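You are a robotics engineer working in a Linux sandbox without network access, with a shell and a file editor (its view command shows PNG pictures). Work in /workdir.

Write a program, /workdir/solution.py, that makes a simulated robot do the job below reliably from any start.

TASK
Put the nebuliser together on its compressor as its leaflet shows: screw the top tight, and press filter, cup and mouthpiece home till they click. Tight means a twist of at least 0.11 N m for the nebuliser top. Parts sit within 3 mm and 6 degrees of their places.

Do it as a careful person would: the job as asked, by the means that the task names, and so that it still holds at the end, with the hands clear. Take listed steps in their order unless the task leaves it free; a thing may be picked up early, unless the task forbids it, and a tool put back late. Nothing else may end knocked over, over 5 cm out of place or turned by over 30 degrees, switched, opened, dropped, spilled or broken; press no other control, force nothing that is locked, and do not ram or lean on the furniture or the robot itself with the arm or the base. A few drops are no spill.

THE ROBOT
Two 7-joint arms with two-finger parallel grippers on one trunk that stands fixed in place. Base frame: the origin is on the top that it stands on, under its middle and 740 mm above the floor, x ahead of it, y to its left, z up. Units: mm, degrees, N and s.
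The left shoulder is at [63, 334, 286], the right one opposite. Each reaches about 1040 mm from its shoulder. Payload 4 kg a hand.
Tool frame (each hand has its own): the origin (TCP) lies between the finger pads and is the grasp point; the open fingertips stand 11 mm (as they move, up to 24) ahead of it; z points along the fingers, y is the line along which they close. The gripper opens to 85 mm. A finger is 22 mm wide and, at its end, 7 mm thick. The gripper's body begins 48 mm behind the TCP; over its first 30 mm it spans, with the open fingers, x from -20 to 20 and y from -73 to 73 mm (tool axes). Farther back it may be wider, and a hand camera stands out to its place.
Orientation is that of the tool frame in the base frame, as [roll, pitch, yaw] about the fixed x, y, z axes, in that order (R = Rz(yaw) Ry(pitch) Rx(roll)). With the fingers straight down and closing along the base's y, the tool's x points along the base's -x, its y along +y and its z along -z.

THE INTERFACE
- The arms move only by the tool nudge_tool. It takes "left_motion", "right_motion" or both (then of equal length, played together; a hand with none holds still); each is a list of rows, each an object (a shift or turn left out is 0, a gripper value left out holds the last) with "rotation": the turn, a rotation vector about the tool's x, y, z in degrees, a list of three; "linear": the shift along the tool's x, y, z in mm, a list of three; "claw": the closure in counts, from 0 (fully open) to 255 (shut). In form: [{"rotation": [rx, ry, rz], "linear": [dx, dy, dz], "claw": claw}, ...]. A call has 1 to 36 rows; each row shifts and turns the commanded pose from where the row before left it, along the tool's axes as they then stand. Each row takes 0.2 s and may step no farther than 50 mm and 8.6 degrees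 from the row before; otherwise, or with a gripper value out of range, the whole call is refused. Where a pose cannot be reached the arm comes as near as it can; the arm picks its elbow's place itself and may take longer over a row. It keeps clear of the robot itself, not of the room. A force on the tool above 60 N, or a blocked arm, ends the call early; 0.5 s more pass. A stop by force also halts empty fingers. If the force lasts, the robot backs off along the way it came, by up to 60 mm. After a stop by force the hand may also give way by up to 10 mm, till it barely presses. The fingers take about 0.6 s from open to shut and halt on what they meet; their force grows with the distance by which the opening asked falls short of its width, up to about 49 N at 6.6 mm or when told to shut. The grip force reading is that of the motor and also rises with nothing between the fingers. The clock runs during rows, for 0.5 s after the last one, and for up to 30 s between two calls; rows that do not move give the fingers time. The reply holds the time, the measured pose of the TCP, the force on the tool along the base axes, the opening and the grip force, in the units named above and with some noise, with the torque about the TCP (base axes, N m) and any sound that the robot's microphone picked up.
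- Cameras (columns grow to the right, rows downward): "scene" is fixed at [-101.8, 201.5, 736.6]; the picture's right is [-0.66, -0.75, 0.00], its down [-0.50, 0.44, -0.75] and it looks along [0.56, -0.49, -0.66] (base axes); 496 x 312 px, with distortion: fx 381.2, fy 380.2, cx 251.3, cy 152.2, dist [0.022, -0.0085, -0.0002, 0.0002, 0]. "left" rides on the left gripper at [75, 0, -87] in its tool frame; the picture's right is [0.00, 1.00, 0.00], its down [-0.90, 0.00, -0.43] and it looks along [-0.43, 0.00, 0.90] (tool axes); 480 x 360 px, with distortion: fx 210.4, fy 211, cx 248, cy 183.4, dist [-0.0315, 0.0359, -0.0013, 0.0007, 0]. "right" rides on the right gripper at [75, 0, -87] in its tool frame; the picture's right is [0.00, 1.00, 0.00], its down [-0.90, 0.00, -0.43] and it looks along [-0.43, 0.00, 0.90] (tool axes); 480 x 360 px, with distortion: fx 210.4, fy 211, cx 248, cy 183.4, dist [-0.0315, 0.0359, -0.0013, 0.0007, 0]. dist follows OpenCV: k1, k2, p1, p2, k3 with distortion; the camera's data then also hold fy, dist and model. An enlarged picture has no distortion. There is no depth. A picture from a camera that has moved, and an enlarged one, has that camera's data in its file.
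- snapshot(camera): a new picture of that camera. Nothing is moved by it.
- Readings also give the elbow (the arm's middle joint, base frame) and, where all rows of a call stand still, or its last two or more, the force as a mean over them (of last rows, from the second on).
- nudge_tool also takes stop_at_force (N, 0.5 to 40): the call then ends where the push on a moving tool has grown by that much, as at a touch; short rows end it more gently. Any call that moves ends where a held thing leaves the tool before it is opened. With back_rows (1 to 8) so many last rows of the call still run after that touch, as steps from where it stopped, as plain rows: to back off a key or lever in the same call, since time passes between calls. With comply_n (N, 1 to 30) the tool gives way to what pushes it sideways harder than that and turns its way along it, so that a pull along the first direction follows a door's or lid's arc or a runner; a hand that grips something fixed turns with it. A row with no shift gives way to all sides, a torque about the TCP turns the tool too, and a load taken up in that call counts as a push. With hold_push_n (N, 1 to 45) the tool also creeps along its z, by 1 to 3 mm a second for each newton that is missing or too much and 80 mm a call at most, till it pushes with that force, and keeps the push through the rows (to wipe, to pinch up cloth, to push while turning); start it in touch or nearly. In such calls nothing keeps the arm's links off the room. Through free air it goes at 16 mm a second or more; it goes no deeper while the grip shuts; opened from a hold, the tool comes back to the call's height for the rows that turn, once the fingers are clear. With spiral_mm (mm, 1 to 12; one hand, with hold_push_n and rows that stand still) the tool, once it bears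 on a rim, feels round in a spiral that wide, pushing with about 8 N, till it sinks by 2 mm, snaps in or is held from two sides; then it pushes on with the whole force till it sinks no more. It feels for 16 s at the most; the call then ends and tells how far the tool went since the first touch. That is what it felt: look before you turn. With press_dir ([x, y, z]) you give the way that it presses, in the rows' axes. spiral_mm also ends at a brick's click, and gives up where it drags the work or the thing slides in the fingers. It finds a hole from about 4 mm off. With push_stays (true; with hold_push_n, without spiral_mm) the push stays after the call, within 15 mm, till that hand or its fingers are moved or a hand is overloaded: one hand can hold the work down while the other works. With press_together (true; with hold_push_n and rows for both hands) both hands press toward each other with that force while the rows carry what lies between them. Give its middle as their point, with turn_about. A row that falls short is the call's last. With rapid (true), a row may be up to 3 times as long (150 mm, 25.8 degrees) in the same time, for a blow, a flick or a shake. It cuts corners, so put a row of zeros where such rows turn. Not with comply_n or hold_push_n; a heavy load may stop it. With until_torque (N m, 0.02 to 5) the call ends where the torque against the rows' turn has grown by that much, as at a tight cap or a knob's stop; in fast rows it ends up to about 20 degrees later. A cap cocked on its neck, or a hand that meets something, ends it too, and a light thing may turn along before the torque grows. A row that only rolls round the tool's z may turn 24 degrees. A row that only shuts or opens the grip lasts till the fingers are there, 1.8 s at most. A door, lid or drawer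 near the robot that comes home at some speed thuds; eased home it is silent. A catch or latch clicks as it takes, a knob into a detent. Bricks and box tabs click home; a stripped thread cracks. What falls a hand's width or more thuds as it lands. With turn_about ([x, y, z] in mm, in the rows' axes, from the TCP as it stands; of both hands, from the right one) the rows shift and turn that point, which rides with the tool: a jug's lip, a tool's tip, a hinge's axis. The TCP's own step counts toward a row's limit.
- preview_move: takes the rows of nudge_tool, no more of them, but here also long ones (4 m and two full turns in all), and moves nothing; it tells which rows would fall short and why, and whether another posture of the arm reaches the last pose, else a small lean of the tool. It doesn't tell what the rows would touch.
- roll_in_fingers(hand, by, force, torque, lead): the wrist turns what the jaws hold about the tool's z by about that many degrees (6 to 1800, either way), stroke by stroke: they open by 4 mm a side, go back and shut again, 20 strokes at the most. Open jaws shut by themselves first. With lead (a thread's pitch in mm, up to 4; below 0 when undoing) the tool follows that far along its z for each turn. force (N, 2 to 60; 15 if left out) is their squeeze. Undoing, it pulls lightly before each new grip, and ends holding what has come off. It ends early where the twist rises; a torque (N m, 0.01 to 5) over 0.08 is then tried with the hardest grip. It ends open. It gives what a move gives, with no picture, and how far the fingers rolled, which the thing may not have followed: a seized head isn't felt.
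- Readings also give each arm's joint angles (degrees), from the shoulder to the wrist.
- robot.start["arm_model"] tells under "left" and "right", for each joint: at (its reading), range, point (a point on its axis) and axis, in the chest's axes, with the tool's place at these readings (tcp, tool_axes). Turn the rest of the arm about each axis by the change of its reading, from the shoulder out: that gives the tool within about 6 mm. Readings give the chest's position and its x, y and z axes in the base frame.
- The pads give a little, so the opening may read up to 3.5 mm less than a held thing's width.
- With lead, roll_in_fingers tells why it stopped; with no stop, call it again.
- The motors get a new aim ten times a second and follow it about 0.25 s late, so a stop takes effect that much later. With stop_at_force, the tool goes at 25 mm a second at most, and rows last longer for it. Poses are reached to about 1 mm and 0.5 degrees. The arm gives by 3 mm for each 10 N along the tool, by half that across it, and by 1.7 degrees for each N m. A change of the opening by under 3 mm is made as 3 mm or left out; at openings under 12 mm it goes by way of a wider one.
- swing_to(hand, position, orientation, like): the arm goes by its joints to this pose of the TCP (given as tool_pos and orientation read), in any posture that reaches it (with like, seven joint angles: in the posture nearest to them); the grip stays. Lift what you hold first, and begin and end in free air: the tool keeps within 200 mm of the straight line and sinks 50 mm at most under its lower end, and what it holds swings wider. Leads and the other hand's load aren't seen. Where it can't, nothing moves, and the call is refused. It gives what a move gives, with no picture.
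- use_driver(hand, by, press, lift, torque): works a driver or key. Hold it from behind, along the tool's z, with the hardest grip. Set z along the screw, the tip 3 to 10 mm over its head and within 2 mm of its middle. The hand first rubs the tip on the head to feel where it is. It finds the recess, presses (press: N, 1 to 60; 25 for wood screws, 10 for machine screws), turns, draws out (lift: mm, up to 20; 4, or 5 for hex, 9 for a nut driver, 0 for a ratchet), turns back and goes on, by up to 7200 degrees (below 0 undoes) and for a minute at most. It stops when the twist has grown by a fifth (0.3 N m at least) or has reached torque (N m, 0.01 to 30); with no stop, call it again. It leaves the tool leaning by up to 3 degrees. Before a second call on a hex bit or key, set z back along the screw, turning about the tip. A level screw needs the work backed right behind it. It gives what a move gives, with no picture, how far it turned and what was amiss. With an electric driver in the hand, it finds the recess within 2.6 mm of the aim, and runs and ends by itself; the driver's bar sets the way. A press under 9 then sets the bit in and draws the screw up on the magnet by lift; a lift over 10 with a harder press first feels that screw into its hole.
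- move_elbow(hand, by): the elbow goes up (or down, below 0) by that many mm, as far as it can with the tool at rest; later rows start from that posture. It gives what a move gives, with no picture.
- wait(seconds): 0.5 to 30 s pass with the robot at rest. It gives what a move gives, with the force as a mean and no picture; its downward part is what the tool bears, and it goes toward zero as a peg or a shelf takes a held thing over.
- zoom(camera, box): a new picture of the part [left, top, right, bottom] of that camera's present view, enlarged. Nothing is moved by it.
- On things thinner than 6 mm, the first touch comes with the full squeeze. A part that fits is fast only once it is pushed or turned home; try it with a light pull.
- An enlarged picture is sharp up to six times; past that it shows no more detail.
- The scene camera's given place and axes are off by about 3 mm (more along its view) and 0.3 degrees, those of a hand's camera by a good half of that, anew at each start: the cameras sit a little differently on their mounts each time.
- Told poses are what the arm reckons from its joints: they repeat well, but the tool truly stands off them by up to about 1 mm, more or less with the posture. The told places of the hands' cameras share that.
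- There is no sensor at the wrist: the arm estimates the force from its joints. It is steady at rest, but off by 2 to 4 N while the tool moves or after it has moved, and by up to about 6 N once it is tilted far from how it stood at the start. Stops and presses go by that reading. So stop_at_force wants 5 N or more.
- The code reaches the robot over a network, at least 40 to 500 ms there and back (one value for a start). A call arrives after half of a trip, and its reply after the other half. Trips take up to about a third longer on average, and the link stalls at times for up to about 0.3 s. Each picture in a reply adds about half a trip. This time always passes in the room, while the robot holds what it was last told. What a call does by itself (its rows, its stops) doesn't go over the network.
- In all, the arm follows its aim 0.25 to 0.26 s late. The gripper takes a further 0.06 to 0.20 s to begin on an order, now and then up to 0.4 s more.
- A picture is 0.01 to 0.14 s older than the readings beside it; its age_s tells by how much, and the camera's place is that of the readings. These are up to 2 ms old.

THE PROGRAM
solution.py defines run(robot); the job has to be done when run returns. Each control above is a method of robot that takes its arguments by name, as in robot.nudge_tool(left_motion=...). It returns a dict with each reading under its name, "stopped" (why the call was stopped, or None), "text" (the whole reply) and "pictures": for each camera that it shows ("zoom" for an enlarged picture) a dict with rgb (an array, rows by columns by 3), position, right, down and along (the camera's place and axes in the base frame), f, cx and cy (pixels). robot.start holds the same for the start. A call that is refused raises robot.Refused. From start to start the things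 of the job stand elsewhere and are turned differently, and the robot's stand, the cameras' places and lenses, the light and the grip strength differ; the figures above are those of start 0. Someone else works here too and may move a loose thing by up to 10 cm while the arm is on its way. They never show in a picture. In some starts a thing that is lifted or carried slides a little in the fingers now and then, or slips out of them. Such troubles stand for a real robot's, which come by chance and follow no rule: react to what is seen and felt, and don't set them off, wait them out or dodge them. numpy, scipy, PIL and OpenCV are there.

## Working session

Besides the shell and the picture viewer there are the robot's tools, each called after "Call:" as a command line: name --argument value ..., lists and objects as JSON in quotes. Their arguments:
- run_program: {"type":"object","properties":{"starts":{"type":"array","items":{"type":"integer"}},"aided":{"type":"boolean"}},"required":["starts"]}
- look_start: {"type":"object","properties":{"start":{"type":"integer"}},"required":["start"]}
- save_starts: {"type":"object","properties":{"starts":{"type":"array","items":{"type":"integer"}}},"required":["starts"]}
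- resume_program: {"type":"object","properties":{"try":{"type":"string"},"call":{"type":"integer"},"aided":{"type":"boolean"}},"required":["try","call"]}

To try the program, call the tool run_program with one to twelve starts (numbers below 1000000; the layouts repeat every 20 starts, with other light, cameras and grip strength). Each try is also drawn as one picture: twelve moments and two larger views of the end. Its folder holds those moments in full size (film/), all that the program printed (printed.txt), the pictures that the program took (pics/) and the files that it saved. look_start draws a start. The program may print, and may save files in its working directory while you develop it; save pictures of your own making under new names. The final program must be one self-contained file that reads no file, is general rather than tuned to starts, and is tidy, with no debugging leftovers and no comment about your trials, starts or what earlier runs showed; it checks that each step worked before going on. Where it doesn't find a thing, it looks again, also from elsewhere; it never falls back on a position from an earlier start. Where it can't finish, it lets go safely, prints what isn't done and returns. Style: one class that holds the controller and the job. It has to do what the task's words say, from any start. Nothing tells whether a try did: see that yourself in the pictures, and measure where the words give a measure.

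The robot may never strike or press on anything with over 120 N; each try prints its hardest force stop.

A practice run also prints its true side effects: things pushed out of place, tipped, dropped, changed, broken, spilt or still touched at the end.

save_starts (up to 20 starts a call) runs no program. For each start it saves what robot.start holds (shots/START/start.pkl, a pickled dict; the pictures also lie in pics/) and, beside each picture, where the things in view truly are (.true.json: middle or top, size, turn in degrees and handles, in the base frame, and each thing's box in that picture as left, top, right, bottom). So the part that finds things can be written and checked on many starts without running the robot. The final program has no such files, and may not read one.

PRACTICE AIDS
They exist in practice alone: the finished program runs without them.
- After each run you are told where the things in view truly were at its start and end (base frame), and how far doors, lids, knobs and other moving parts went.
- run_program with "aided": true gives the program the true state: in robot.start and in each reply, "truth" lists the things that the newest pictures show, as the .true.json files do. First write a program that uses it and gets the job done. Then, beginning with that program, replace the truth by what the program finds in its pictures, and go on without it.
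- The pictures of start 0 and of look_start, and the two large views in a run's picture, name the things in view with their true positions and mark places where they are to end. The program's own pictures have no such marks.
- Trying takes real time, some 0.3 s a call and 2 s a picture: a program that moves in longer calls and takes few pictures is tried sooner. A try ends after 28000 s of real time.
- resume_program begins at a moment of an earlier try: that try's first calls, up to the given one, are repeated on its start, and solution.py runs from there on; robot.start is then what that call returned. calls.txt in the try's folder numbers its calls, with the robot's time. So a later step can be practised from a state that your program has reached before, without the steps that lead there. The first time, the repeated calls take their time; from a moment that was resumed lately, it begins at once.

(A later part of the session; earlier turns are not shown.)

```bash
cd /workdir && cat src/a_head.py src/b_ctl.py
```

```text
"""Assemble the nebuliser on its compressor: filter, cup, baffle, top, mouthpiece.

Things are located by fitting their outlines to pictures of the working hand's camera.
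Poses are 4 x 4 matrices in the base frame, in mm and degrees. A part's own frame has
its origin under its middle and z along its axis, as it stands in the finished device.
"""
import contextlib
import itertools

import cv2
import numpy as np
from scipy.spatial.transform import Rotation

X, Y, Z = np.eye(3)


def shift(*offset):
    pose = np.eye(4)
    pose[:3, 3] = np.hstack(offset)
    return pose


def up(height):
    return shift(0, 0, height)


def turn(axis, degrees=1.0):
    pose = np.eye(4)
    pose[:3, :3] = cv2.Rodrigues(np.radians(degrees) * np.asarray(axis, float))[0]
    return pose


def inverse(pose):
    return np.linalg.inv(pose)


def apply(pose, points):
    return np.asarray(points, float) @ pose[:3, :3].T + pose[:3, 3]


def length(vectors):
    return np.linalg.norm(vectors, axis=-1)


def unit(vectors):
    return vectors / np.maximum(length(vectors), 1e-9)[..., None]


def bearing(vector):
    return np.degrees(np.arctan2(vector[1], vector[0]))


def angle_between(first, second):
    return np.degrees(np.arccos(np.clip(first @ second, -1, 1)))


def rotation_vector(pose):
    return Rotation.from_matrix(pose[:3, :3]).as_rotvec(degrees=True)


def hand_down(heading, lean=0.0):
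    """Fingers down and leaning toward the heading; the camera is on the side away from it."""
    return turn(Z, heading) @ turn(Y, 180 - lean)


def righted(tool, share):
    """The tool pose with this share of its lean taken out."""
    lean = unit(np.cross(Z, tool[:3, 2])) * angle_between(tool[:3, 2], -Z)
    return tool @ turn(lean @ tool[:3, :3], share)


def departures(tool, height, aside=(0, 0, 0)):
    """Ways to leave a pose for a journey at this height: at once, after rising, or after righting the hand."""
    rise, moved = max(height - tool[2, 3], 0), shift(aside) @ tool
    ways = [[]]
    if rise > 15:
        ways.append([up(rise) @ tool])
    if angle_between(tool[:3, 2], -Z) > 16:
        ways += [[up(min(rise, 20)) @ righted(moved, share), up(rise) @ righted(moved, 1)] for share in (0.5, 0.75)]
    return ways


def lathe(*profile, sides=40, centre=(0, 0), phase=0):
    """Corners of the convex solid with these (radius, height) rings."""
    angles = np.radians(phase + np.arange(sides) * 360 / sides)
    ring = np.c_[np.cos(angles), np.sin(angles), np.zeros(sides)]
    return np.vstack([radius * ring + (*centre, height) for radius, height in profile])


def block(centre, half, rounding=0.0):
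    """Corners of a box, with rounded edges if asked."""
    angles = np.radians(np.linspace(0, 90, 5 if rounding else 1))
    bulge = np.array([(np.cos(a) * np.cos(b), np.sin(a) * np.cos(b), np.sin(b)) for a in angles for b in angles])
    corner = np.array(half) + rounding * (bulge - 1)
    return np.vstack([centre + signs * corner for signs in itertools.product((-1, 1), repeat=3)])


# Each thing as a union of convex pieces.
DECK = 78.0
HOUSING = block((0, 0, DECK / 2), (80, 60, DECK / 2), 12)
SWITCH = (44, 29, 79.4)
SHAPES = {
    "compressor": [lathe((20.8, 78), (20.8, 92), sides=6, centre=(-36, -8), phase=30),
                   lathe((13, 78), (13, 86.9), centre=(44, -16)), block(SWITCH, (11.9, 6.9, 1.4), 0.6)],
    "filter": [lathe((8.5, 0), (8.5, 8)), lathe((13.3, 8), (13.3, 20), (12.3, 21))],
    "cup": [lathe((15.2, 0), (15.2, 15), sides=6), lathe((14.6, 15), (19, 19.7), (19, 57), (18.2, 58))],
    "baffle": [lathe((13.4, 0), (13.4, 2), (7.4, 12.2)), lathe((7.4, 12.2), (7.4, 25.2), (5.9, 30.4)),
               lathe((5.9, 30.4), (5.9, 53.5), (4.5, 56))],
    "top": [lathe((22.5, 0), (22.5, 16)), lathe((10.9, 16), (10.9, 44), (9.6, 45))],
    "mouthpiece": [lathe((14.5, 0), (14.5, 31), (10.5, 36)), block((0, -21, 27), (10.7, 21, 5), 3)],
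}
MIDDLE = {"compressor": (0, 0, 78), "filter": (0, 0, 13), "cup": (0, 0, 30), "baffle": (0, 0, 24),
          "top": (0, 0, 18), "mouthpiece": (0, -8, 20)}

# The ways in which a part can lie on the table: (tilt of its axis, spin about it), and how many of them are usual.
RESTS = {
    "filter": [(0, 0), (180, 0), (90, 0), (62, 0)],
    "cup": [(90, 0), (90, 20), (90, 40), (0, 0), (180, 0)],
    "baffle": [(0, 0), (98.2, 0)],
    "top": [(0, 0), (112.5, 0), (90, 0), (180, 0)],
    "mouthpiece": [(90, 86), (90, -86), (0, 0), (180, 0), (39, 0), (90, 165), (90, 195), (129, 84), (129, -84)],
}
USUAL_RESTS = {"filter": 2, "cup": 3, "baffle": 1, "top": 1, "mouthpiece": 2}

# The parts in the leaflet's order.
#   seat    pose on the compressor
#   entry   height over the seat at which the part first meets what takes it
#   play    height over the seat below which it has gone in
#   sunk    how many of its pieces are then out of sight
#   period  turn after which it fits again, 0 if it is round
#   rock    tilt from which it safely falls back onto its foot
#   press   opening of the fingers that press it home
#   grips   (point on the part, width, how far the fingertips pass the point, headings if not any will do)
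PARTS = {
    "filter": {"seat": shift(44, -16, 78.5), "entry": 9, "play": 5, "sunk": 1, "period": 0, "rock": 15, "press": 0,
               "grips": [((0, 0, 14.5), 27, 7, None)]},
    "cup": {"seat": shift(-36, -8, 78) @ turn(Z, 30), "entry": 14, "play": 8, "sunk": 1, "period": 60, "rock": 10,
            "press": 28, "grips": [((0, 0, 39), 38, 9, None)]},
    "baffle": {"seat": shift(-36, -8, 98), "entry": 38, "play": 5, "sunk": 2, "period": 0, "rock": 15,
               "grips": [((0, 0, 49), 12, 6, None), ((0, 0, 22), 15, 6, None)]},
    "top": {"seat": shift(-36, -8, 124.5), "entry": 12, "play": 8, "sunk": 0, "period": 0, "rock": 28,
            "grips": [((0, 0, 9), 45, 7, None), ((0, 0, 35), 22, 8, None)]},
    "mouthpiece": {"seat": shift(-36, -8, 151.5), "entry": 18, "play": 14, "sunk": 0, "period": 360, "rock": 15,
                   "press": 0, "grips": [((0, 1, 20), 28, 9, (75, 105, 255, 285)), ((0, -13.7, 25), 56, 7, (0, 180))]},
}
CUP_FACET = 30.0
THREAD_TURN = 540.0
THREAD_LEAD = 3.0
TIGHT_TWIST = 0.5
SEATING_PUSH = 22.0
PRESS_LIMIT = 52.0
WOBBLY_HEIGHT = 8.0
PLACE_TOLERANCE = 2.5
TURN_TOLERANCE = 3.5
MOST_TRIES = 20

TABLE = ((-20, 570), (-520, 170))
WORKSPACE = ((140, -340), (460, -20))
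# What the hands keep out of: the trunk, the camera's mast, the wall and the workplace on the left.
SURROUNDINGS = [(shift(0, 0, 0), (72, 45, 130)), (shift(-40, 20, 0), (60, 45, 1000)),
                (shift(850, 0, 0), (200, 1500, 1500)), (shift(0, 480, 0), (1500, 200, 1500)),
                (shift(0, 330, 0), (1500, 200, 90)), (shift(564, 330, 43) @ turn(Y, 28), (100, 260, 205))]
PARKS = {"left": shift(330, 380, 400) @ hand_down(70), "right": shift(250, -640, 400) @ hand_down(150)}
LOOKOUTS = [shift(400, -200, 320) @ hand_down(180), shift(230, -110, 290) @ hand_down(180),
            shift(290, -360, 290) @ hand_down(180), shift(330, 0, 310) @ hand_down(200),
            shift(400, -350, 310) @ hand_down(120), shift(170, -130, 260) @ hand_down(240)]
WRIST = lathe((45, -50), (50, -120), (50, -380), sides=12)
MAX_ZOOM = 6.0
SPOT_HEIGHT = 16.0
SURE_FIT = 0.76
GOOD_FIT = 0.68
FAIR_FIT = 0.5
JAW_PLAY = 13.0
CRAMPED_PLAY = 6.0
HOVER = 70.0
LIFT = 35.0


def develop(raw):
    """A camera's picture with its pose, its smoothed logarithmic tones and the strength of their grain."""
    pose = shift(raw["position"])
    pose[:3, :3] = Rotation.from_matrix(np.c_[raw["right"], raw["down"], raw["along"]]).as_matrix()
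    rgb = np.ascontiguousarray(raw["rgb"], np.uint8)
    tone = cv2.GaussianBlur(np.log(rgb + np.float32(25)), (0, 0), 1.1)
    grain = max(float(np.median(length(tone[:, 2:] - tone[:, :-2]))) / 2, 0.002)
    return {"pose": pose, "f": raw["f"], "centre": np.array([raw["cx"], raw["cy"]]),
            "size": np.array(rgb.shape[1::-1], float), "rgb": rgb, "tone": tone, "grain": grain}


def project(picture, points):
    local = apply(inverse(picture["pose"]), points)
    return picture["f"] * local[..., :2] / np.maximum(local[..., 2:], 5) + picture["centre"]


def sight(picture, pixel, height):
    """The point at this height that the pixel shows."""
    origin = picture["pose"][:3, 3]
    ray = picture["pose"][:3, :3] @ np.r_[(pixel - picture["centre"]) / picture["f"], 1]
    return origin + ray * (height - origin[2]) / min(ray[2], -1e-3)


def sample(image, pixels, interpolation=cv2.INTER_LINEAR):
    return cv2.remap(image, pixels.astype(np.float32), None, interpolation, borderMode=cv2.BORDER_REPLICATE)


def outline(picture, layers, pose, screens=(), spacing=4.0):
    """Points, pixels and outward normals along the visible outlines, and the share that is visible.

    Each layer is a union of convex pieces and hides the layers after it; screens hide them all.
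    """
    def hull(corners):
        pixels = project(picture, corners)
        order = cv2.convexHull(pixels.astype(np.float32), returnPoints=False)[:, 0]
        order = np.r_[order, order[0]]
        sides = np.diff(pixels[order], axis=0)
        normals = unit(sides[:, ::-1] * (1, -1))
        return corners[order], np.r_[0, np.cumsum(length(sides))], normals, (pixels[order[1:]] * normals).sum(1)

    hulls = [hull(corners) for corners in screens]
    found = []
    for layer in layers:
        own = [hull(apply(pose, corners)) for corners in layer]
        hulls += own
        for corners, run, normals, _ in own:
            stations = np.arange(0, run[-1], max(spacing, run[-1] / 400))
            points = np.column_stack([np.interp(stations, run, column) for column in corners.T])
            pixels = project(picture, points)
            seen = ((pixels > 4) & (pixels < picture["size"] - 5)).all(1)
            outer = np.ones(len(points), bool)
            for index, (other, _, sides, offsets) in enumerate(hulls):
                if other is not corners:
                    keep = seen if index < len(screens) else outer
                    keep &= (pixels @ sides.T - offsets).max(1) > 1
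            facing = normals[np.searchsorted(run, stations, "right") - 1]
            found.append(np.c_[points, pixels, facing, seen][outer])
    found = np.vstack(found)
    visible = found[found[:, 7] > 0]
    return visible[:, :3], visible[:, 3:5], visible[:, 5:7], len(visible) / len(found)


def nearest_edges(picture, pixels, normals, reach):
    """How far along each normal the likeliest edge lies, and how surely it is one and not a shadow's."""
    steps = np.arange(-reach - 5, reach + 5.1, 0.5)
    profile = sample(picture["tone"], pixels[:, None] + steps[:, None] * normals[:, None], cv2.INTER_CUBIC)
    slope = length(profile[:, 4:] - profile[:, :-4]) / (2 * picture["grain"])
    before, here, after, steps = slope[:, 7:-9], slope[:, 8:-8], slope[:, 9:-7], steps[10:-10]
    crisp = (here >= np.maximum(before, after)) * (here - 2 * np.minimum(slope[:, :-16], slope[:, 16:]))
    merit = np.minimum(crisp, 8 + 0.05 * crisp) * np.exp(-(steps / reach) ** 2)
    best = np.arange(len(pixels)), merit.argmax(1)
    bend = np.minimum(before[best] - 2 * here[best] + after[best], -1e-6)
    misses = steps[best[1]] + np.clip((before[best] - after[best]) / (4 * bend), -0.5, 0.5)
    return misses, np.clip(crisp[best] / 2 - 0.25, 0, 1)


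def edge_maps(picture):
    """Evidence of crisp edges at a third of the picture's size, for eight directions of the normal."""
    across, down = (cv2.Sobel(picture["tone"], -1, *order, scale=0.125) for order in ((1, 0), (0, 1)))
    angles = np.arange(8, dtype=np.float32) * np.pi / 8
    slopes = [length(np.cos(angle) * across + np.sin(angle) * down) / picture["grain"] for angle in angles]
    maps = []
    for index, slope in enumerate(slopes):
        soft = cv2.morphologyEx(slope, cv2.MORPH_OPEN, cv2.getStructuringElement(cv2.MORPH_ELLIPSE, (9, 9)))
        evidence = np.clip((slope - 2 * soft - 1.5 * slopes[index - 4] - 1) / 3, 0, 1)
        evidence = cv2.dilate(cv2.GaussianBlur(evidence, (0, 0), 1), np.ones((5, 5)))
        maps.append(cv2.GaussianBlur(evidence, (0, 0), 2)[::3, ::3])
    return maps


def tint(picture, name):
    """How much each pixel looks like the thing, or like its switch for the compressor."""
    colour = picture["tone"] - np.log(cv2.medianBlur(picture["rgb"], 75) + np.float32(25))
    red, green, blue = np.moveaxis(colour, 2, 0)
    if name in ("compressor", "baffle"):
        return green - np.maximum(red, blue)
    if name == "filter":
        return np.minimum(red, green) - blue
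    if name == "top":
        return blue - np.maximum(red, green)
    if name == "clutter":
        return np.ptp(colour, axis=2) - 0.3
    vivid = cv2.dilate(np.uint8(np.ptp(colour, axis=2) > 0.4), np.ones((7, 7)))
    return np.minimum(length(cv2.Laplacian(picture["tone"], -1, ksize=3)), 0.25) * (1 - vivid)


def shows_wrong_end(picture, pose):
    """Whether the filter would show its yellow cap where the picture has its white felt, or the reverse."""
    facing = unit(apply(inverse(pose), picture["pose"][:3, 3]))[2]
    end = apply(pose, [[(0, 0, tallness("filter") * (facing > 0))]])
    red, green, blue = sample(picture["tone"], project(picture, end))[0, 0]
    return abs(facing) > 0.5 and (min(red, green) - blue > 0.35) != (facing > 0)


def tallness(name):
    return np.vstack(SHAPES[name])[:, 2].max()


def lowest(name, pose):
    return apply(pose, HOUSING if name == "compressor" else np.vstack(SHAPES[name]))[:, 2].min()


def grounded(name, pose):
    """The pose, set on the table if it is a low one, or on the compressor's deck if it is nearly there."""
    height = lowest(name, pose)
    floor = 0 if height < DECK / 2 else DECK if abs(height - DECK) < 5 else height
    return up(floor - height) @ pose


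def resting(name, place, heading, tilt, spin):
    """The pose of a part that lies on this place with its middle over it."""
    pose = shift(place) @ turn(Z, heading) @ turn(X, tilt) @ turn(Z, spin) @ inverse(shift(MIDDLE[name]))
    return up(place[2] - lowest(name, pose)) @ pose


def spot_of(name, pose):
    return np.r_[apply(pose, MIDDLE[name])[:2], lowest(name, pose) + SPOT_HEIGHT]


def levelled(name, pose):
    """The pose without that turn about its own axis which makes no odds to the fingers."""
    if PARTS[name]["period"] == 360:
        return pose
    return pose @ turn(Z, bearing(pose[2] if abs(pose[2, 2]) < 0.99 else pose[0]))


def gap(name, first, second):
    """How far apart two poses put a thing, at the point where they differ most."""
    corners = np.vstack(SHAPES[name])
    return length(apply(first, corners) - apply(second, corners)).max()


def leeway(frame, shifts, turns, axis=Z, spin=0.0):
    """Covariance of a pose: spreads along and about the frame's axes, and about one more axis."""
    spread = np.zeros((6, 7))
    spread[:3, :3] = frame[:3, :3] * shifts
    spread[3:, 3:] = np.c_[frame[:3, :3] * turns, axis * spin]
    return spread @ spread.T


def fingertip(width):
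    """How far the fingertips stand ahead of the TCP at this opening."""
    return np.sqrt(57.0 ** 2 - (width / 2 - 6.1) ** 2) - 32.9


def lowest_fingertip(tool, width):
    return apply(tool, block((0, 0, fingertip(width)), (11, width / 2 + 10, 0)))[:, 2].min()


def hand_blocks(width):
    """The pieces of the gripper that its camera sees, in the tool frame."""
    half, tip = width / 2, fingertip(width)
    finger = [block((0, half + 6, tip - 19), (11.5, 6.8, 20)), block((0, half + 18, tip - 58), (18, 22, 20))]
    return finger + [piece * (1, -1, 1) for piece in finger] + [block((0, 0, -62), (20, 45, 14))]


def hand_spheres(width):
    """Spheres (x, y, z, radius) in the tool frame that cover the hand, its cameras and the wrist."""
    half, tip = width / 2, fingertip(width)
    finger = [(x, half + 3.5, tip - z, 3.5) for x in (-8, 0, 8) for z in (3, 11, 19, 27, 35)]
    finger += [(0, half + 6.5, tip - z, 7) for z in (13, 23, 33)]
    finger += [(0, half + 15, tip - 50, 18), (0, (half + 70) / 2, tip / 2 - 58, 22), (0, 55, -68, 23)]
    body = [(0, 0, -72, 25), (0, 28, -85, 28), (0, -28, -85, 28), (-40, 0, -104, 28), (80, 0, -102, 26)]
    body += [(58, y, -155, 28) for y in (-25, 0, 25)] + [(0, 0, -z, 52) for z in range(135, 320, 36)]
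    return np.array(finger + [(x, -y, z, radius) for x, y, z, radius in finger] + body)


def solid(pose, *size):
    """An obstacle about this pose: a cylinder (radius, half height) or a box (three half sizes)."""
    return inverse(pose), np.array(size, float)


def bounding_solid(pose, corners):
    middle, half = (corners.max(0) + corners.min(0)) / 2, np.ptp(corners, axis=0) / 2
    is_round = abs(half[0] - half[1]) < 0.15 * half[0]
    return solid(pose @ shift(middle), *((half[:2].max(), half[2]) if is_round else half))


def clearance(spheres, solids):
    least = np.inf
    for into, size in solids:
        local = np.abs(apply(into, spheres[:, :3]))
        if len(size) == 2:
            local = np.column_stack([np.hypot(local[:, 0], local[:, 1]), local[:, 2]])
        beyond = local - size
        distance = length(np.maximum(beyond, 0)) + np.minimum(beyond.max(1), 0)
        least = min(least, (distance - spheres[:, 3]).min())
    return least


def releases(name, hold, width):
    """The attitudes in which a part held so can be let go on the table: (cost, tilt of its rest, pose), best first."""
    grasp, rock, spheres = inverse(hold), PARTS[name]["rock"], hand_spheres(width + JAW_PLAY)
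    across = grasp[:3, 1] if abs(grasp[2, 1]) < 0.7 else grasp[:3, 0]
    rolls = [0] if PARTS[name]["period"] == 360 else [-bearing(across), 180 - bearing(across)]

    def touching(tool):
        """The part's pose when it or the hand first touches the table, and how far it then has to fall."""
        pose = tool @ hold
        floor, hand = lowest(name, pose), (apply(tool, spheres[:, :3])[:, 2] - spheres[:, 3]).min() - 1
        return shift(-apply(pose, MIDDLE[name])[:2], -min(floor, hand)) @ pose, floor - hand

    found = [(200, 180, touching(hand_down(0))[0])]
    for (tilt, spin), roll, tip in itertools.product(RESTS[name], rolls, (0, -rock / 2, rock / 2, -rock, rock)):
        tool = resting(name, np.zeros(3), 0, tilt, spin + roll) @ grasp @ turn(Y, tip)
        strain = angle_between(tool[:3, 2], -Z) ** 2 / 200 + 60 * abs(tool[2, 1])
        if strain < 30:
            pose, fall = touching(tool)
            if fall < 3:
                found.append((strain + 0.7 * tilt + 0.8 * abs(tip), tilt, pose))
    return sorted(found, key=lambda release: release[0])


class NebuliserJob:
    """One arm does the work while the other waits aside. A step that fails raises RuntimeError."""

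    def __init__(self, robot):
        self.robot = robot
        self.reading = dict(robot.start)
        self.random = np.random.default_rng(0)
        self.hand, self.idle_hand = "right", "left"
        self.aim = self.refuge = self.tool()
        self.fixed_camera = develop(robot.start["pictures"]["scene"])
        self.camera_error = np.eye(4)
        self.calibrated = False
        self.arms = {hand: self.measure_arm(hand) for hand in PARKS}
        foot = shift(self.arms["right"]["shoulder"][:2], 0)
        self.fixtures = [solid(pose, *size) for pose, size in SURROUNDINGS]
        self.fixtures += [solid(foot, 52, 700), solid(foot @ up(270), 75, 80)]
        self.overview = None
        self.clutter = []
        self.places = {}
        self.mounted = {}
        self.done = []
        self.held = None
        self.hold = None
        self.clicked = False
        self.screwed = 0.0
        self.tries = 0

    # ------------------------------------------------------------------ the arm

    def order(self, control, **arguments):
        try:
            reply = getattr(self.robot, control)(**arguments)
        except self.robot.Refused as refusal:
            raise RuntimeError(f"{control} was refused: {refusal}") from refusal
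        self.reading.update(reply)
        self.clicked |= any(sound in reply["text"].partition("heard:")[2] for sound in ("snap", "click"))
        return reply

    def sense(self, quantity):
        return np.array(self.reading[f"{self.hand}_{quantity}"])

    def width(self):
        return float(self.sense("width"))

    def tool(self, hand=None):
        hand = hand or self.hand
        pose = shift(self.reading[f"{hand}_tool_pos"])
        pose[:3, :3] = Rotation.from_euler("xyz", self.reading[f"{hand}_orientation"], degrees=True).as_matrix()
        return pose

    def chain(self, joints, hand=None):
        """How each link is moved from the arm model's posture, and last the pose of the tool."""
        model = self.robot.start["arm_model"][hand or self.hand]
        links = [shift(self.robot.start["chest position"])]
        for angle, start, point, axis in zip(joints, model["at"], np.array(model["point"]), model["axis"]):
            joint = turn(axis, angle - start)
            joint[:3, 3] = point - joint[:3, :3] @ point
            links.append(links[-1] @ joint)
        tool = shift(model["tcp"])
        tool[:3, :3] = np.transpose(model["tool_axes"])
        return links[1:] + [links[-1] @ tool]

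    def measure_arm(self, hand):
        """Link lengths and senses of the joints, taken from the arm standing straight up, and its camera."""
        model = self.robot.start["arm_model"][hand]
        *links, tool = self.chain(np.zeros(7), hand)
        points = np.array([apply(link, point) for link, point in zip(links, model["point"])])
        senses = [np.sign((link[:3, :3] @ axis).sum()) for link, axis in zip(links, model["axis"])]
        lens = develop(self.robot.start["pictures"][hand])
        return {"shoulder": np.r_[points[0, :2], points[1, 2]], "lengths": np.diff([*points[1::2, 2], tool[2, 3]]),
                "senses": np.array(senses), "flange": tool[:3, :3], "range": np.array(model["range"]),
                "lens": lens, "mount": inverse(self.tool(hand)) @ lens["pose"]}

    def joints(self, pose, hand=None):
        """Joint angles for a tool pose with the elbow up, or None if it isn't well within reach."""
        arm = self.arms[hand or self.hand]
        upper, fore, wrist = arm["lengths"]
        reach = pose[:3, 3] - wrist * pose[:3, 2] - arm["shoulder"]
        cosine = (reach @ reach - upper ** 2 - fore ** 2) / (2 * upper * fore)
        if abs(cosine) > 0.95:
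            return None
        elbow = np.degrees(np.arccos(cosine))
        shoulder = angle_between(unit(reach), Z) - bearing((upper + fore * cosine, fore * np.sqrt(1 - cosine ** 2)))
        rest = (turn(Z, bearing(reach)) @ turn(Y, shoulder + elbow))[:3, :3].T @ pose[:3, :3] @ arm["flange"].T
        joints = arm["senses"] * (bearing(reach), shoulder, 0, elbow, bearing(rest[:, 2]),
                                  angle_between(rest[:, 2], Z), bearing(rest[2] * (-1, 1, 1)))
        within = (joints > arm["range"][:, 0] + 3).all() and (joints < arm["range"][:, 1] - 3).all()
        return joints if within and abs(joints[5]) > 10 and abs(joints[0]) < 125 else None

    def facing(self, point, hand=None):
        """The heading of a hand over this point with its wrist in the middle of its range."""
        return bearing(self.arms[hand or self.hand]["shoulder"] - point)

    def reaches(self, point, hand):
        return self.joints(shift(point) @ hand_down(self.facing(point, hand)), hand) is not None

    def within_reach(self, pose):
        """The pose, moved toward the shoulder or away from it as far as it takes to reach it."""
        inward = turn(Z, self.facing(pose[:3, 3]))[:3, 0]
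        poses = [shift(step * inward) @ pose for step in sorted(range(-240, 241, 20), key=abs)]
        return next((moved for moved in poses if self.joints(moved) is not None), pose)

    def swing(self, goal, hand=None, leg=75.0):
        """Go through free air by the joints, in legs of so many degrees; if one is refused, in shorter ones."""
        hand = hand or self.hand
        start, end = np.array(self.reading[f"{hand}_joint angles"]), self.joints(goal, hand)
        postures = np.linspace(start, end, int(np.abs(end - start).max() / leg) + 2)[1:]
        for posture, pose in zip(postures, [self.chain(posture, hand)[-1] for posture in postures[:-1]] + [goal]):
            angles = Rotation.from_matrix(pose[:3, :3]).as_euler("xyz", degrees=True)
            try:
                stopped = self.order("swing_to", hand=hand, position=pose[:3, 3].tolist(),
                                     orientation=angles.tolist(), like=posture.tolist())["stopped"]
            except RuntimeError:
                if leg > 12:
                    return self.swing(goal, hand, leg / 2.5)
                stopped = hand != self.hand or self.glide(pose)
            if hand == self.hand:
                self.aim = self.refuge = self.tool() if stopped else pose
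            if stopped:
                self.check_grip()
                raise RuntimeError(f"the {hand} arm was stopped on its way")

    def glide(self, pose, stride=20.0, twist=8.0, settle=1, **options):
        """Move the tool along a straight line, by so many mm and degrees a row; tells if it was stopped."""
        motion = inverse(self.aim) @ pose
        spin = rotation_vector(motion)
        count = int(np.clip(np.ceil(max(length(motion[:3, 3]) / stride, length(spin) / twist)), 1, 36 - settle))
        rows = [{"linear": (turn(spin, -index / count) @ motion[:, 3] / count)[:3].tolist(),
                 "rotation": (spin / count).tolist()} for index in range(count)]
        reply = self.nudge(rows + [{}] * settle, **options)
        self.aim = self.tool() if reply["stopped"] or "out of reach" in reply["text"] else pose
        return bool(reply["stopped"])

    def nudge(self, rows, **options):
        return self.order("nudge_tool", **{f"{self.hand}_motion": rows}, **options)

    def approach(self, pose):
        if self.glide(pose, settle=2, stop_at_force=10):
            self.check_grip()
            raise RuntimeError("the hand met something on its way")

    def withdraw(self):
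        self.glide(self.aim @ up(-HOVER))
        self.refuge = self.aim

    def jaws(self, width):
        self.nudge([{"claw": round(np.interp(width, (0, 24.8, 38.9, 52.2, 64.8, 85), (255, 180, 140, 100, 60, 0)))}])

    def gripping(self):
        return self.width() > 5 and self.sense("gripper_force") > 8

    def check_grip(self):
        if self.held and not self.gripping():
            name, self.held = self.held, None
            raise RuntimeError(f"the {name} has slipped out of the hand")
```

```bash
cd /workdir && cat src/c_see.py src/d_plan.py
```

```text
    # ------------------------------------------------------------------ seeing

    def picture(self, point=None, span=None, fixed=False):
        """A picture of the hand's camera or the fixed one: the whole view, or this many mm around a point."""
        arm, tool = self.arms[self.hand], self.tool()
        camera = self.fixed_camera if fixed else dict(arm["lens"], pose=tool @ arm["mount"])
        size = camera["size"]
        middle, half = size / 2, size / 2
        if point is not None:
            depth = max(apply(inverse(camera["pose"]), point)[2], 20)
            half = half * np.clip(span * camera["f"] / depth / size[1], 1 / MAX_ZOOM, 1)
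            middle = np.clip(project(camera, point), half, size - half)
        box = np.clip(np.r_[middle - half, middle + half], 0, np.r_[size, size])
        reply = self.order("zoom", camera="scene" if fixed else self.hand, box=box.tolist())
        picture = develop(reply["pictures"]["zoom"])
        picture["pose"] = picture["pose"] @ (np.eye(4) if fixed else self.camera_error)
        picture["hand"] = [apply(tool, piece) for piece in hand_blocks(self.width()) + [WRIST] * fixed]
        picture["load"] = self.pieces(self.held, tool @ self.hold) if self.held else []
        return picture

    def layers(self, name):
        """A thing's convex pieces, front layer first; the compressor includes what is mounted on it."""
        if name != "compressor":
            return [SHAPES[name][PARTS[name]["sunk"] if name in self.mounted else 0:]]
        mounted = [apply(seat, piece) for part, seat in self.mounted.items() for piece in SHAPES[part]]
        return [SHAPES[name] + mounted, [HOUSING]]

    def pieces(self, name, pose):
        return [apply(pose, piece) for layer in self.layers(name) for piece in layer]

    def solids(self, name):
        return [bounding_solid(self.places[name], piece) for layer in self.layers(name) for piece in layer]

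    def screens(self, picture, name, pose):
        """What may hide the thing: the hand, what it holds, and whatever the line of sight from it draws near."""
        if name == self.held:
            return picture["hand"]
        screens, eye = picture["hand"] + picture["load"], picture["pose"][:3, 3]
        middle = apply(pose, MIDDLE[name])
        start, onward = (np.r_[middle + step * unit(eye - middle), 0][None] for step in (0, 10))
        for other in self.places.keys() - {name}:
            for piece, bounds in zip(self.pieces(other, self.places[other]), self.solids(other)):
                ahead = (piece.mean(0) - eye) @ picture["pose"][:3, 2] > 30
                if ahead and clearance(onward, [bounds]) < clearance(start, [bounds]):
                    screens.append(piece)
        return screens

    def edge_equations(self, name, pose, picture, screens, reach):
        """Weighted rows that tie small motions of the thing and of the camera to the edges found."""
        points, pixels, normals, share = outline(picture, self.layers(name), pose, screens)
        if len(points) < 15:
            return np.zeros((0, 12)), np.zeros(0), 0.0
        misses, found = nearest_edges(picture, pixels, normals, reach)
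        axes, eye = picture["pose"][:3, :3], picture["pose"][:3, 3]
        local = (points - eye) @ axes
        pull = np.c_[normals, -(normals * local[:, :2]).sum(1) / local[:, 2]] @ axes.T * picture["f"] / local[:, 2:]
        rows = np.c_[pull, np.radians(np.cross(points - apply(pose, MIDDLE[name]), pull)),
                     -pull @ axes, -np.radians(np.cross(points - eye, pull)) @ axes]
        weights = found / np.hypot(1, misses / (reach / 3)) / (reach / 2)
        quality = np.mean(found * np.exp(-(misses / 2) ** 2)) * min(1, share / (0.2 if name == "compressor" else 0.6))
        return rows * weights[:, None], misses * weights, quality

    def refine(self, name, pose, views, freedom, calibrate=False):
        """Fit a pose to (picture, screens) views; gives the pose, its quality and the camera's error."""
        prior = np.diag([0] * 6 + ([0.3] * 3 + [30.0] * 3 if calibrate else [1e9] * 6))
        prior[:6, :6] = np.linalg.inv(freedom)
        is_round = name in PARTS and not PARTS[name]["period"]
        total, error = np.zeros(12), np.eye(4)
        for reach in (24, 18, 14) * calibrate + (12, 9, 6, 5, 4, 3, 3, 3):
            rows, misses, qualities = zip(*(
                self.edge_equations(name, pose, dict(picture, pose=picture["pose"] @ error), screens, reach)
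                for picture, screens in views))
            rows, misses = np.vstack(rows), np.hstack(misses)
            step = np.linalg.solve(rows.T @ rows + prior, rows.T @ misses - prior @ total)
            total += step
            middle, idle_spin = apply(pose, MIDDLE[name]), is_round * step[3:6] @ pose[:3, 2]
            pose = shift(middle + step[:3]) @ turn(step[3:6]) @ shift(-middle) @ pose @ turn(Z, -idle_spin)
            error = shift(total[6:9]) @ turn(total[9:])
        return pose, min(qualities), error

    def match(self, name, guesses, picture, reach, freedom=None):
        """Slide each guessed pose over the picture by up to reach mm and refine the likeliest.

        Without a freedom of its own the thing is taken to rest on the table. Gives (pose, quality).
        """
        screens = self.screens(picture, name, guesses[0])
        depth = apply(inverse(picture["pose"]) @ guesses[0], MIDDLE[name])[2]
        cells = int(np.clip(reach * picture["f"] / max(depth, 20) / 3, 1, 60))
        if "edges" not in picture:
            picture["edges"] = edge_maps(picture)
        maps = [np.pad(evidence, cells + 1) for evidence in picture["edges"]]
        ranked = []
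        for guess in guesses:
            _, pixels, normals, _ = outline(picture, self.layers(name), guess, screens, 7)
            if len(pixels) < 10:
                continue
            directions = np.round(bearing(normals.T) / 22.5).astype(int) % 8
            votes = sum(maps[direction][v:v + 2 * cells + 1, u:u + 2 * cells + 1]
                        for direction, (u, v) in zip(directions, np.round(pixels / 3).astype(int) + 1))
            peaks = np.argwhere((votes == cv2.dilate(votes, np.ones((3, 3)))) & (votes > 0.7 * votes.max()))
            ranked += [(votes[v, u] / (len(pixels) + 10), guess, 3.0 * (np.array([u, v]) - cells)) for v, u in peaks]
        fits = [(guesses[0], 0.0)]
        for _, guess, slide in sorted(ranked, key=lambda entry: -entry[0])[:4]:
            middle = apply(guess, MIDDLE[name])
            offset, spread = picture["pose"][:3, :2] @ slide * depth / picture["f"], freedom
            if freedom is None:
                level = sight(picture, project(picture, middle) + slide, middle[2]) - middle
                offset = level if length(level) < 3 * length(offset) else offset * (1, 1, 0)
                spread = leeway(np.eye(4), (10, 10, 0.1 if self.calibrated else 1), (0.02, 0.02, 15),
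                                guess[:3, 2], 10 * (name == "cup"))
            fits.append(self.refine(name, shift(offset) @ guess, [(picture, screens)], spread)[:2])
        return max(fits, key=lambda fit: fit[1])

    def spots(self, picture, name):
        """Places just over the table or the deck where the picture shows the thing's colour, likeliest first."""
        likeness, known = tint(picture, name), picture["hand"] + picture["load"]
        for other, place in self.places.items():
            known += [apply(place, piece) for piece in self.layers(other)[0]]
        for piece in known:
            hull = cv2.convexHull(np.clip(project(picture, piece), -2000, 2000).astype(np.int32))
            cv2.polylines(cv2.fillConvexPoly(likeness, hull, 0), [hull], True, 0, 5)
        compressor = self.places.get("compressor")
        if compressor is not None:
            hull = cv2.convexHull(np.clip(project(picture, apply(compressor, HOUSING)), -2000, 2000).astype(np.int32))
            cv2.polylines(likeness, [hull], True, 0, 9)
        likeness = cv2.GaussianBlur(likeness, (0, 0), 6 if name in ("cup", "mouthpiece") else 3)
        rows, columns = np.nonzero((likeness == cv2.dilate(likeness, np.ones((15, 15)))) & (likeness > 0.025))
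        spots = []
        for pixel in np.c_[columns, rows][np.argsort(-likeness[rows, columns])]:
            spot = sight(picture, pixel, SWITCH[2] if name == "compressor" else SPOT_HEIGHT)
            above = sight(picture, pixel, DECK + SPOT_HEIGHT)
            if compressor is not None and (np.abs(apply(inverse(compressor), above)) < HOUSING.max(0))[:2].all():
                spot = above
            on_table = all(low < value < high for value, (low, high) in zip(spot, TABLE))
            if on_table and clearance(np.r_[spot, 0][None], self.fixtures) > 10:
                spots.append(spot)
        return spots

    def identify(self, name, spot):
        """Look closely at a spot and try every way in which the thing could lie there."""
        if name == "compressor":
            guesses = [shift(spot) @ turn(Z, yaw) @ inverse(shift(SWITCH)) for yaw in range(0, 360, 5)]
            return self.match(name, guesses, self.picture(spot, 270), 10)
        picture, place, fits = self.picture(spot, 120), spot - SPOT_HEIGHT * Z, []
        for rank, (tilt, spin) in enumerate(RESTS[name]):
            period = 360 if tilt % 180 else PARTS[name]["period"]
            guesses = [resting(name, place, heading, tilt, spin) for heading in range(0, period or 1, 6)]
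            pose, quality = self.match(name, guesses, picture, 28)
            quality -= 0.08 * (rank >= USUAL_RESTS[name])
            quality -= 0.3 * (name == "filter" and shows_wrong_end(picture, pose))
            extent = len(outline(picture, self.layers(name), pose, self.screens(picture, name, pose))[0])
            fits.append((pose, quality, extent))
        return max(fits, key=lambda fit: fit[1] + 0.2 * np.log1p(fit[2]))[:2]

    def search(self, name, spots, least=GOOD_FIT):
        for spot in spots:
            pose, quality = self.identify(name, spot)
            if quality > least:
                self.places[name] = pose
                return

    def confirm(self, name, reach=8):
        """Measure a thing anew where it was last seen and give the fit's quality; forget it if it isn't there."""
        place = grounded(name, self.places.pop(name))
        picture = self.picture(apply(place, MIDDLE[name]), 190 if name == "compressor" else 95)
        guesses = [place @ turn(Z, spin) for spin in ((0, -20, 20) if name == "cup" else (0,))]
        pose, quality = max((self.match(name, [guess], picture, reach) for guess in guesses), key=lambda fit: fit[1])
        if quality < (FAIR_FIT if min(gap(name, pose, guess) for guess in guesses) < 4 else GOOD_FIT):
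            return 0.0
        self.places[name] = pose
        return quality

    def locate(self, name, reach=8):
        if not self.confirm(name, reach):
            raise RuntimeError(f"the {name} is no longer where it was")
        return self.places[name]

    def verify(self, name):
        """From close by, make sure that a part lies as it seemed to from afar."""
        seen = self.places[name]
        quality = self.confirm(name, 12)
        if quality < SURE_FIT:
            self.search(name, [spot_of(name, seen)], max(quality + 0.03, GOOD_FIT))
        if name not in self.places or gap(name, levelled(name, self.places[name]), levelled(name, seen)) > 20:
            raise RuntimeError(f"the {name} doesn't lie as it was seen")
        return self.places[name]

    def watch(self):
        """While the hand is low and sees little, have the fixed camera tell whether the compressor has been moved."""
        if "compressor" not in self.places or self.tool()[2, 3] > 160:
            return
        place = self.places["compressor"]
        picture = self.picture(apply(place, MIDDLE["compressor"]), 330, fixed=True)
        pose, quality = self.match("compressor", [place @ turn(Z, yaw) for yaw in (0, -5, 5, -10, 10)], picture, 110)
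        if quality > FAIR_FIT and gap("compressor", pose, place) > 20:
            self.places["compressor"] = pose
            raise RuntimeError("the compressor has been moved")

    def find_leaflet(self, picture):
        """The leaflet's stand and the rail on the wall behind it, from the long edge where it meets the table."""
        xs, ys = np.arange(370.0, 590.0, 1.5), np.arange(-520.0, 150.0, 5.0)
        lines = []
        for slant in np.arange(-12, 12.1, 0.5):
            frame = shift(0, -180, 0) @ turn(Z, slant) @ shift(0, 180, 0)
            grid = np.stack(np.broadcast_arrays(xs[:, None], ys, 0.0), -1)
            grey = sample(picture["tone"], project(picture, apply(frame, grid))).mean(2)
            rise = cv2.blur(np.clip(grey[4:] - grey[:-4], -0.06, 0.06), (84, 1), borderType=cv2.BORDER_CONSTANT)
            lines += [(row.max(), x, frame @ shift(x, ys[row.argmax()], 0)) for row, x in zip(rise, xs[2:])]
        strongest = max(line[0] for line in lines)
        nearest = min(x for strength, x, _ in lines if strength > 0.75 * strongest)
        foot = max((line for line in lines if line[1] < nearest + 8), key=lambda line: line[0])[2]
        return [solid(foot @ turn(Y, 28) @ shift(97, 0, 100), 100, 235, 205),
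                solid(shift(foot[0, 3] + 245, -770, 360), 100, 400, 70)]

    # ------------------------------------------------------------------ planning

    def obstacles(self, ignored=None):
        return sum((self.solids(name) for name in self.places if name != ignored), self.fixtures + self.clutter)

    def room(self, tools, width, solids, load=()):
        """How near the hand and its load (points in the tool frame) come to the solids, and to the table."""
        spheres = np.vstack([hand_spheres(width), *(np.r_[point, 0] for point in load)])
        spheres = np.vstack([np.c_[apply(tool, spheres[:, :3]), spheres[:, 3]] for tool in tools])
        return clearance(spheres, solids), (spheres[:, 2] - spheres[:, 3]).min()

    def detours(self, goal):
        """Lists of poses to pass on the way to the goal, the lowest first, so that nothing can fall far."""
        random, start, end = np.random.default_rng(self.tries), self.sense("joint angles"), self.joints(goal)
        for height in (0, 85, 120, 170, 230, 300) if "compressor" in self.places else (260, 200):
            ends = itertools.product(departures(self.tool(), height), departures(goal, height))
            yield from sorted((first + last[::-1] for first, last in ends), key=len)
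            for count in range(60 if height > (0 if self.held else 190) else 0):
                aside, share = random.uniform((-100, -100, 0), (60, 100, 70)) * (count >= 30), random.uniform(0.2, 0.8)
                ends = departures(self.tool(), height, aside), departures(goal, height, aside)
                first, last = (ways[random.integers(len(ways))] for ways in ends)
                pose = self.chain(start + (end - start) * random.normal(share, 0.15, 7))[-1]
                spot = random.normal(((1 - share) * self.tool() + share * goal)[:2, 3], 80)
                pose[:3, 3] = *np.clip(spot, *WORKSPACE), height
                yield first + [righted(pose, random.random())] + last[::-1]

    def route(self, goal, margin=15):
        """Poses through which the arm can swing to the goal untouched; none if there is no such way."""
        solids = self.obstacles()
        load = np.vstack(self.pieces(self.held, self.hold))[::5] if self.held else ()
        margin = min(margin, *self.room([self.tool(), goal], self.width(), solids, load)) - 2
        for detour in self.detours(goal) if self.joints(goal) is not None else ():
            postures = [self.sense("joint angles")] + [self.joints(pose) for pose in detour + [goal]]
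            if all(posture is not None for posture in postures):
                steps = np.vstack([np.linspace(a, b, int(np.abs(b - a).max() / 3) + 3)
                                   for a, b in itertools.pairwise(postures)])
                if min(self.room([self.chain(step)[-1] for step in steps], self.width(), solids, load)) > margin:
                    return detour + [goal]
        return []

    def travel(self, goal):
        self.watch()
        route = self.route(goal) or self.route(goal, margin=6)
        if not route:
            raise RuntimeError("there is no free way for the arm")
        for pose in route:
            self.swing(pose)
        self.watch()

    def effort(self, tool, opening, solids, margin, rise=LIFT):
        """How awkward it is to work at this pose, with room behind it and over it; infinite if it can't be done."""
        tools = [tool, tool @ up(-HOVER), up(rise) @ tool]
        postures = [self.joints(pose) for pose in tools]
        if any(posture is None for posture in postures) or np.ptp(postures, axis=0).max() > 45:
            return np.inf
        free, floor = self.room(tools + [(tool + pose) / 2 for pose in tools[1:]], opening, solids)
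        if free < margin or floor < 1.2:
            return np.inf
        extreme = np.abs(postures).max(0)
        strain = np.maximum(extreme - (90, 90, 0, 136, 110, 105, 130), 0).sum()
        lean = angle_between(tool[:3, 2], -Z)
        return 60 / np.clip(free, 2, 25) + lean ** 2 / 200 + 30 * abs(tool[2, 1]) + strain / 3 + extreme[6] / 40

    def whim(self):
        """A random cost that grows with the tries on a part, so that a fruitless choice isn't repeated for ever."""
        return 4 * max(self.tries - 2, 0) * self.random.random()

    def grasps(self, name, place, steepest=180, play=JAW_PLAY):
        """The ways to take a part that lies so, with the hand so far off its axis at most: (effort, tool, width)."""
        pitches = [pitch for pitch in (*range(-180, 180, 10), -135, -45, 45, 135) if abs(pitch) <= steepest]
        ways = [(shift(point) @ hand_down(spin, pitch) @ up(depth - fingertip(width)), width,
                 8 * (-70 < pitch < 0) + 8 * rank)
                for rank, (point, width, depth, spins) in enumerate(PARTS[name]["grips"])
                for spin, pitch in itertools.product(spins or range(0, 360, 15), pitches)]
        if abs(place[2, 2]) < 0.2 and steepest >= 90:
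            width = tallness(name)
            ways += [(up(width / 2) @ turn(Z, spin) @ turn(X, side) @ up(9 - fingertip(width)), width, 20)
                     for spin, side in itertools.product(range(0, 360, 10), (-90, 90))]
        frame, floor, solids, grasps = levelled(name, place), lowest(name, place), self.obstacles(name), []
        margin, offsets = (3, (0,)) if play == JAW_PLAY else (0.3, (0, -7, 7))
        for (grasp, width, dislike), aside in itertools.product(ways, offsets):
            tool = frame @ grasp @ shift(aside, 0, 0)
            if tool[2, 2] < -0.55 and abs(tool[2, 1]) < min(width / 80, 0.3):
                tool = up(max(floor + 2.5 - lowest_fingertip(tool, width), 0)) @ tool
                grasps.append((self.effort(tool, width + play, solids, margin) + dislike + 3 * abs(aside), tool, width))
        return sorted((grasp for grasp in grasps if np.isfinite(grasp[0])), key=lambda grasp: grasp[0])

    def best_seat(self, name, hold, width):
        """(effort, pose on the compressor) of the handiest among a part's equally good seats, if held so."""
        part, view = PARTS[name], unit(self.arms[self.hand]["mount"][:3, 3] - apply(hold, MIDDLE[name]))
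        if angle_between(hold[:3, 2], -Z) > 32 or angle_between(hold[:3, 2], view) < 20:
            return np.inf, None
        solids, seats = self.obstacles(name), []
        for yaw in range(0, 360, part["period"] or 15):
            seat = part["seat"] @ turn(Z, yaw)
            tool = self.places["compressor"] @ seat @ inverse(hold)
            seats.append((self.effort(up(3) @ tool, width + JAW_PLAY, solids, 2, part["entry"] + LIFT), seat))
        return min(seats, key=lambda seat: seat[0])

    def best_grasp(self, name, play):
        """The easiest grasp, if possible one that spares laying the part down again: (tool, width, play) or None."""
        grasps = self.grasps(name, self.places[name], play=play)
        holds = [(name, inverse(tool) @ self.places[name], width) for _, tool, width in grasps]
        onward = [self.best_seat(*hold)[0] for hold in holds]
        if np.isinf(onward).all():
            onward = [releases(*hold)[0][0] for hold in holds]
        costs = [grasp[0] + cost + self.whim() for grasp, cost in zip(grasps, onward)]
        best = [grasps[index][1:] for index in np.argsort(costs)[:4]]
        return next(((tool, width, play) for tool, width in best if self.route(tool @ up(-HOVER))), None)

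    def free_spots(self):
        """Places on the table with room around them and in easy reach, best first."""
        solids, shoulder, hand = self.obstacles(), self.arms["right"]["shoulder"], self.tool()[:3, 3]

        def merit(spot):
            free = clearance(np.array([[*spot, 10, 0], [*spot, 100, 20]]), solids)
            reach = sum(self.reaches(np.r_[spot, 30], arm) for arm in self.arms)
            return min(free, 90) + min(length(spot - shoulder[:2]) - 275, 0) + 10 * reach - length(spot - hand[:2]) / 25

        spots, grid = [], itertools.product(*np.linspace(*WORKSPACE, 17).T)
        for spot in sorted(map(np.array, grid), key=merit, reverse=True):
            if all(length(spot - other) > 55 for other in spots) and clearance(np.array([[*spot, 10, 0]]), solids) > 45:
                spots.append(spot)
        return [np.r_[spot, 0] for spot in spots[:5]]

    def stopover(self):
        """A pose on the table in which the held part can be left, as near to upright as the hand allows."""
        solids, spots = self.obstacles(), self.free_spots()
        for _, tilt, release in releases(self.held, self.hold, self.width()):
            choices = []
            for (rank, spot), heading in itertools.product(enumerate(spots), range(0, 360, 30)):
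                place = shift(spot) @ turn(Z, heading) @ release
                effort = self.effort(up(3) @ place @ inverse(self.hold), self.width() + JAW_PLAY, solids, 9)
                if np.isfinite(effort):
                    onward = self.grasps(self.held, place, max(tilt - 39, 1))
                    choices.append((effort + (onward[0][0] if onward else 80) + 2 * rank + self.whim(), place))
            routes = [(cost, place, self.route(up(LIFT) @ place @ inverse(self.hold)))
                      for cost, place in sorted(choices, key=lambda choice: choice[0])[:3]]
            choices = [(cost + max(pose[2, 3] for pose in route) / 10, place) for cost, place, route in routes if route]
            if choices:
                return min(choices, key=lambda choice: choice[0])[1]
        raise RuntimeError(f"there is no room to lay the {self.held} down")
```

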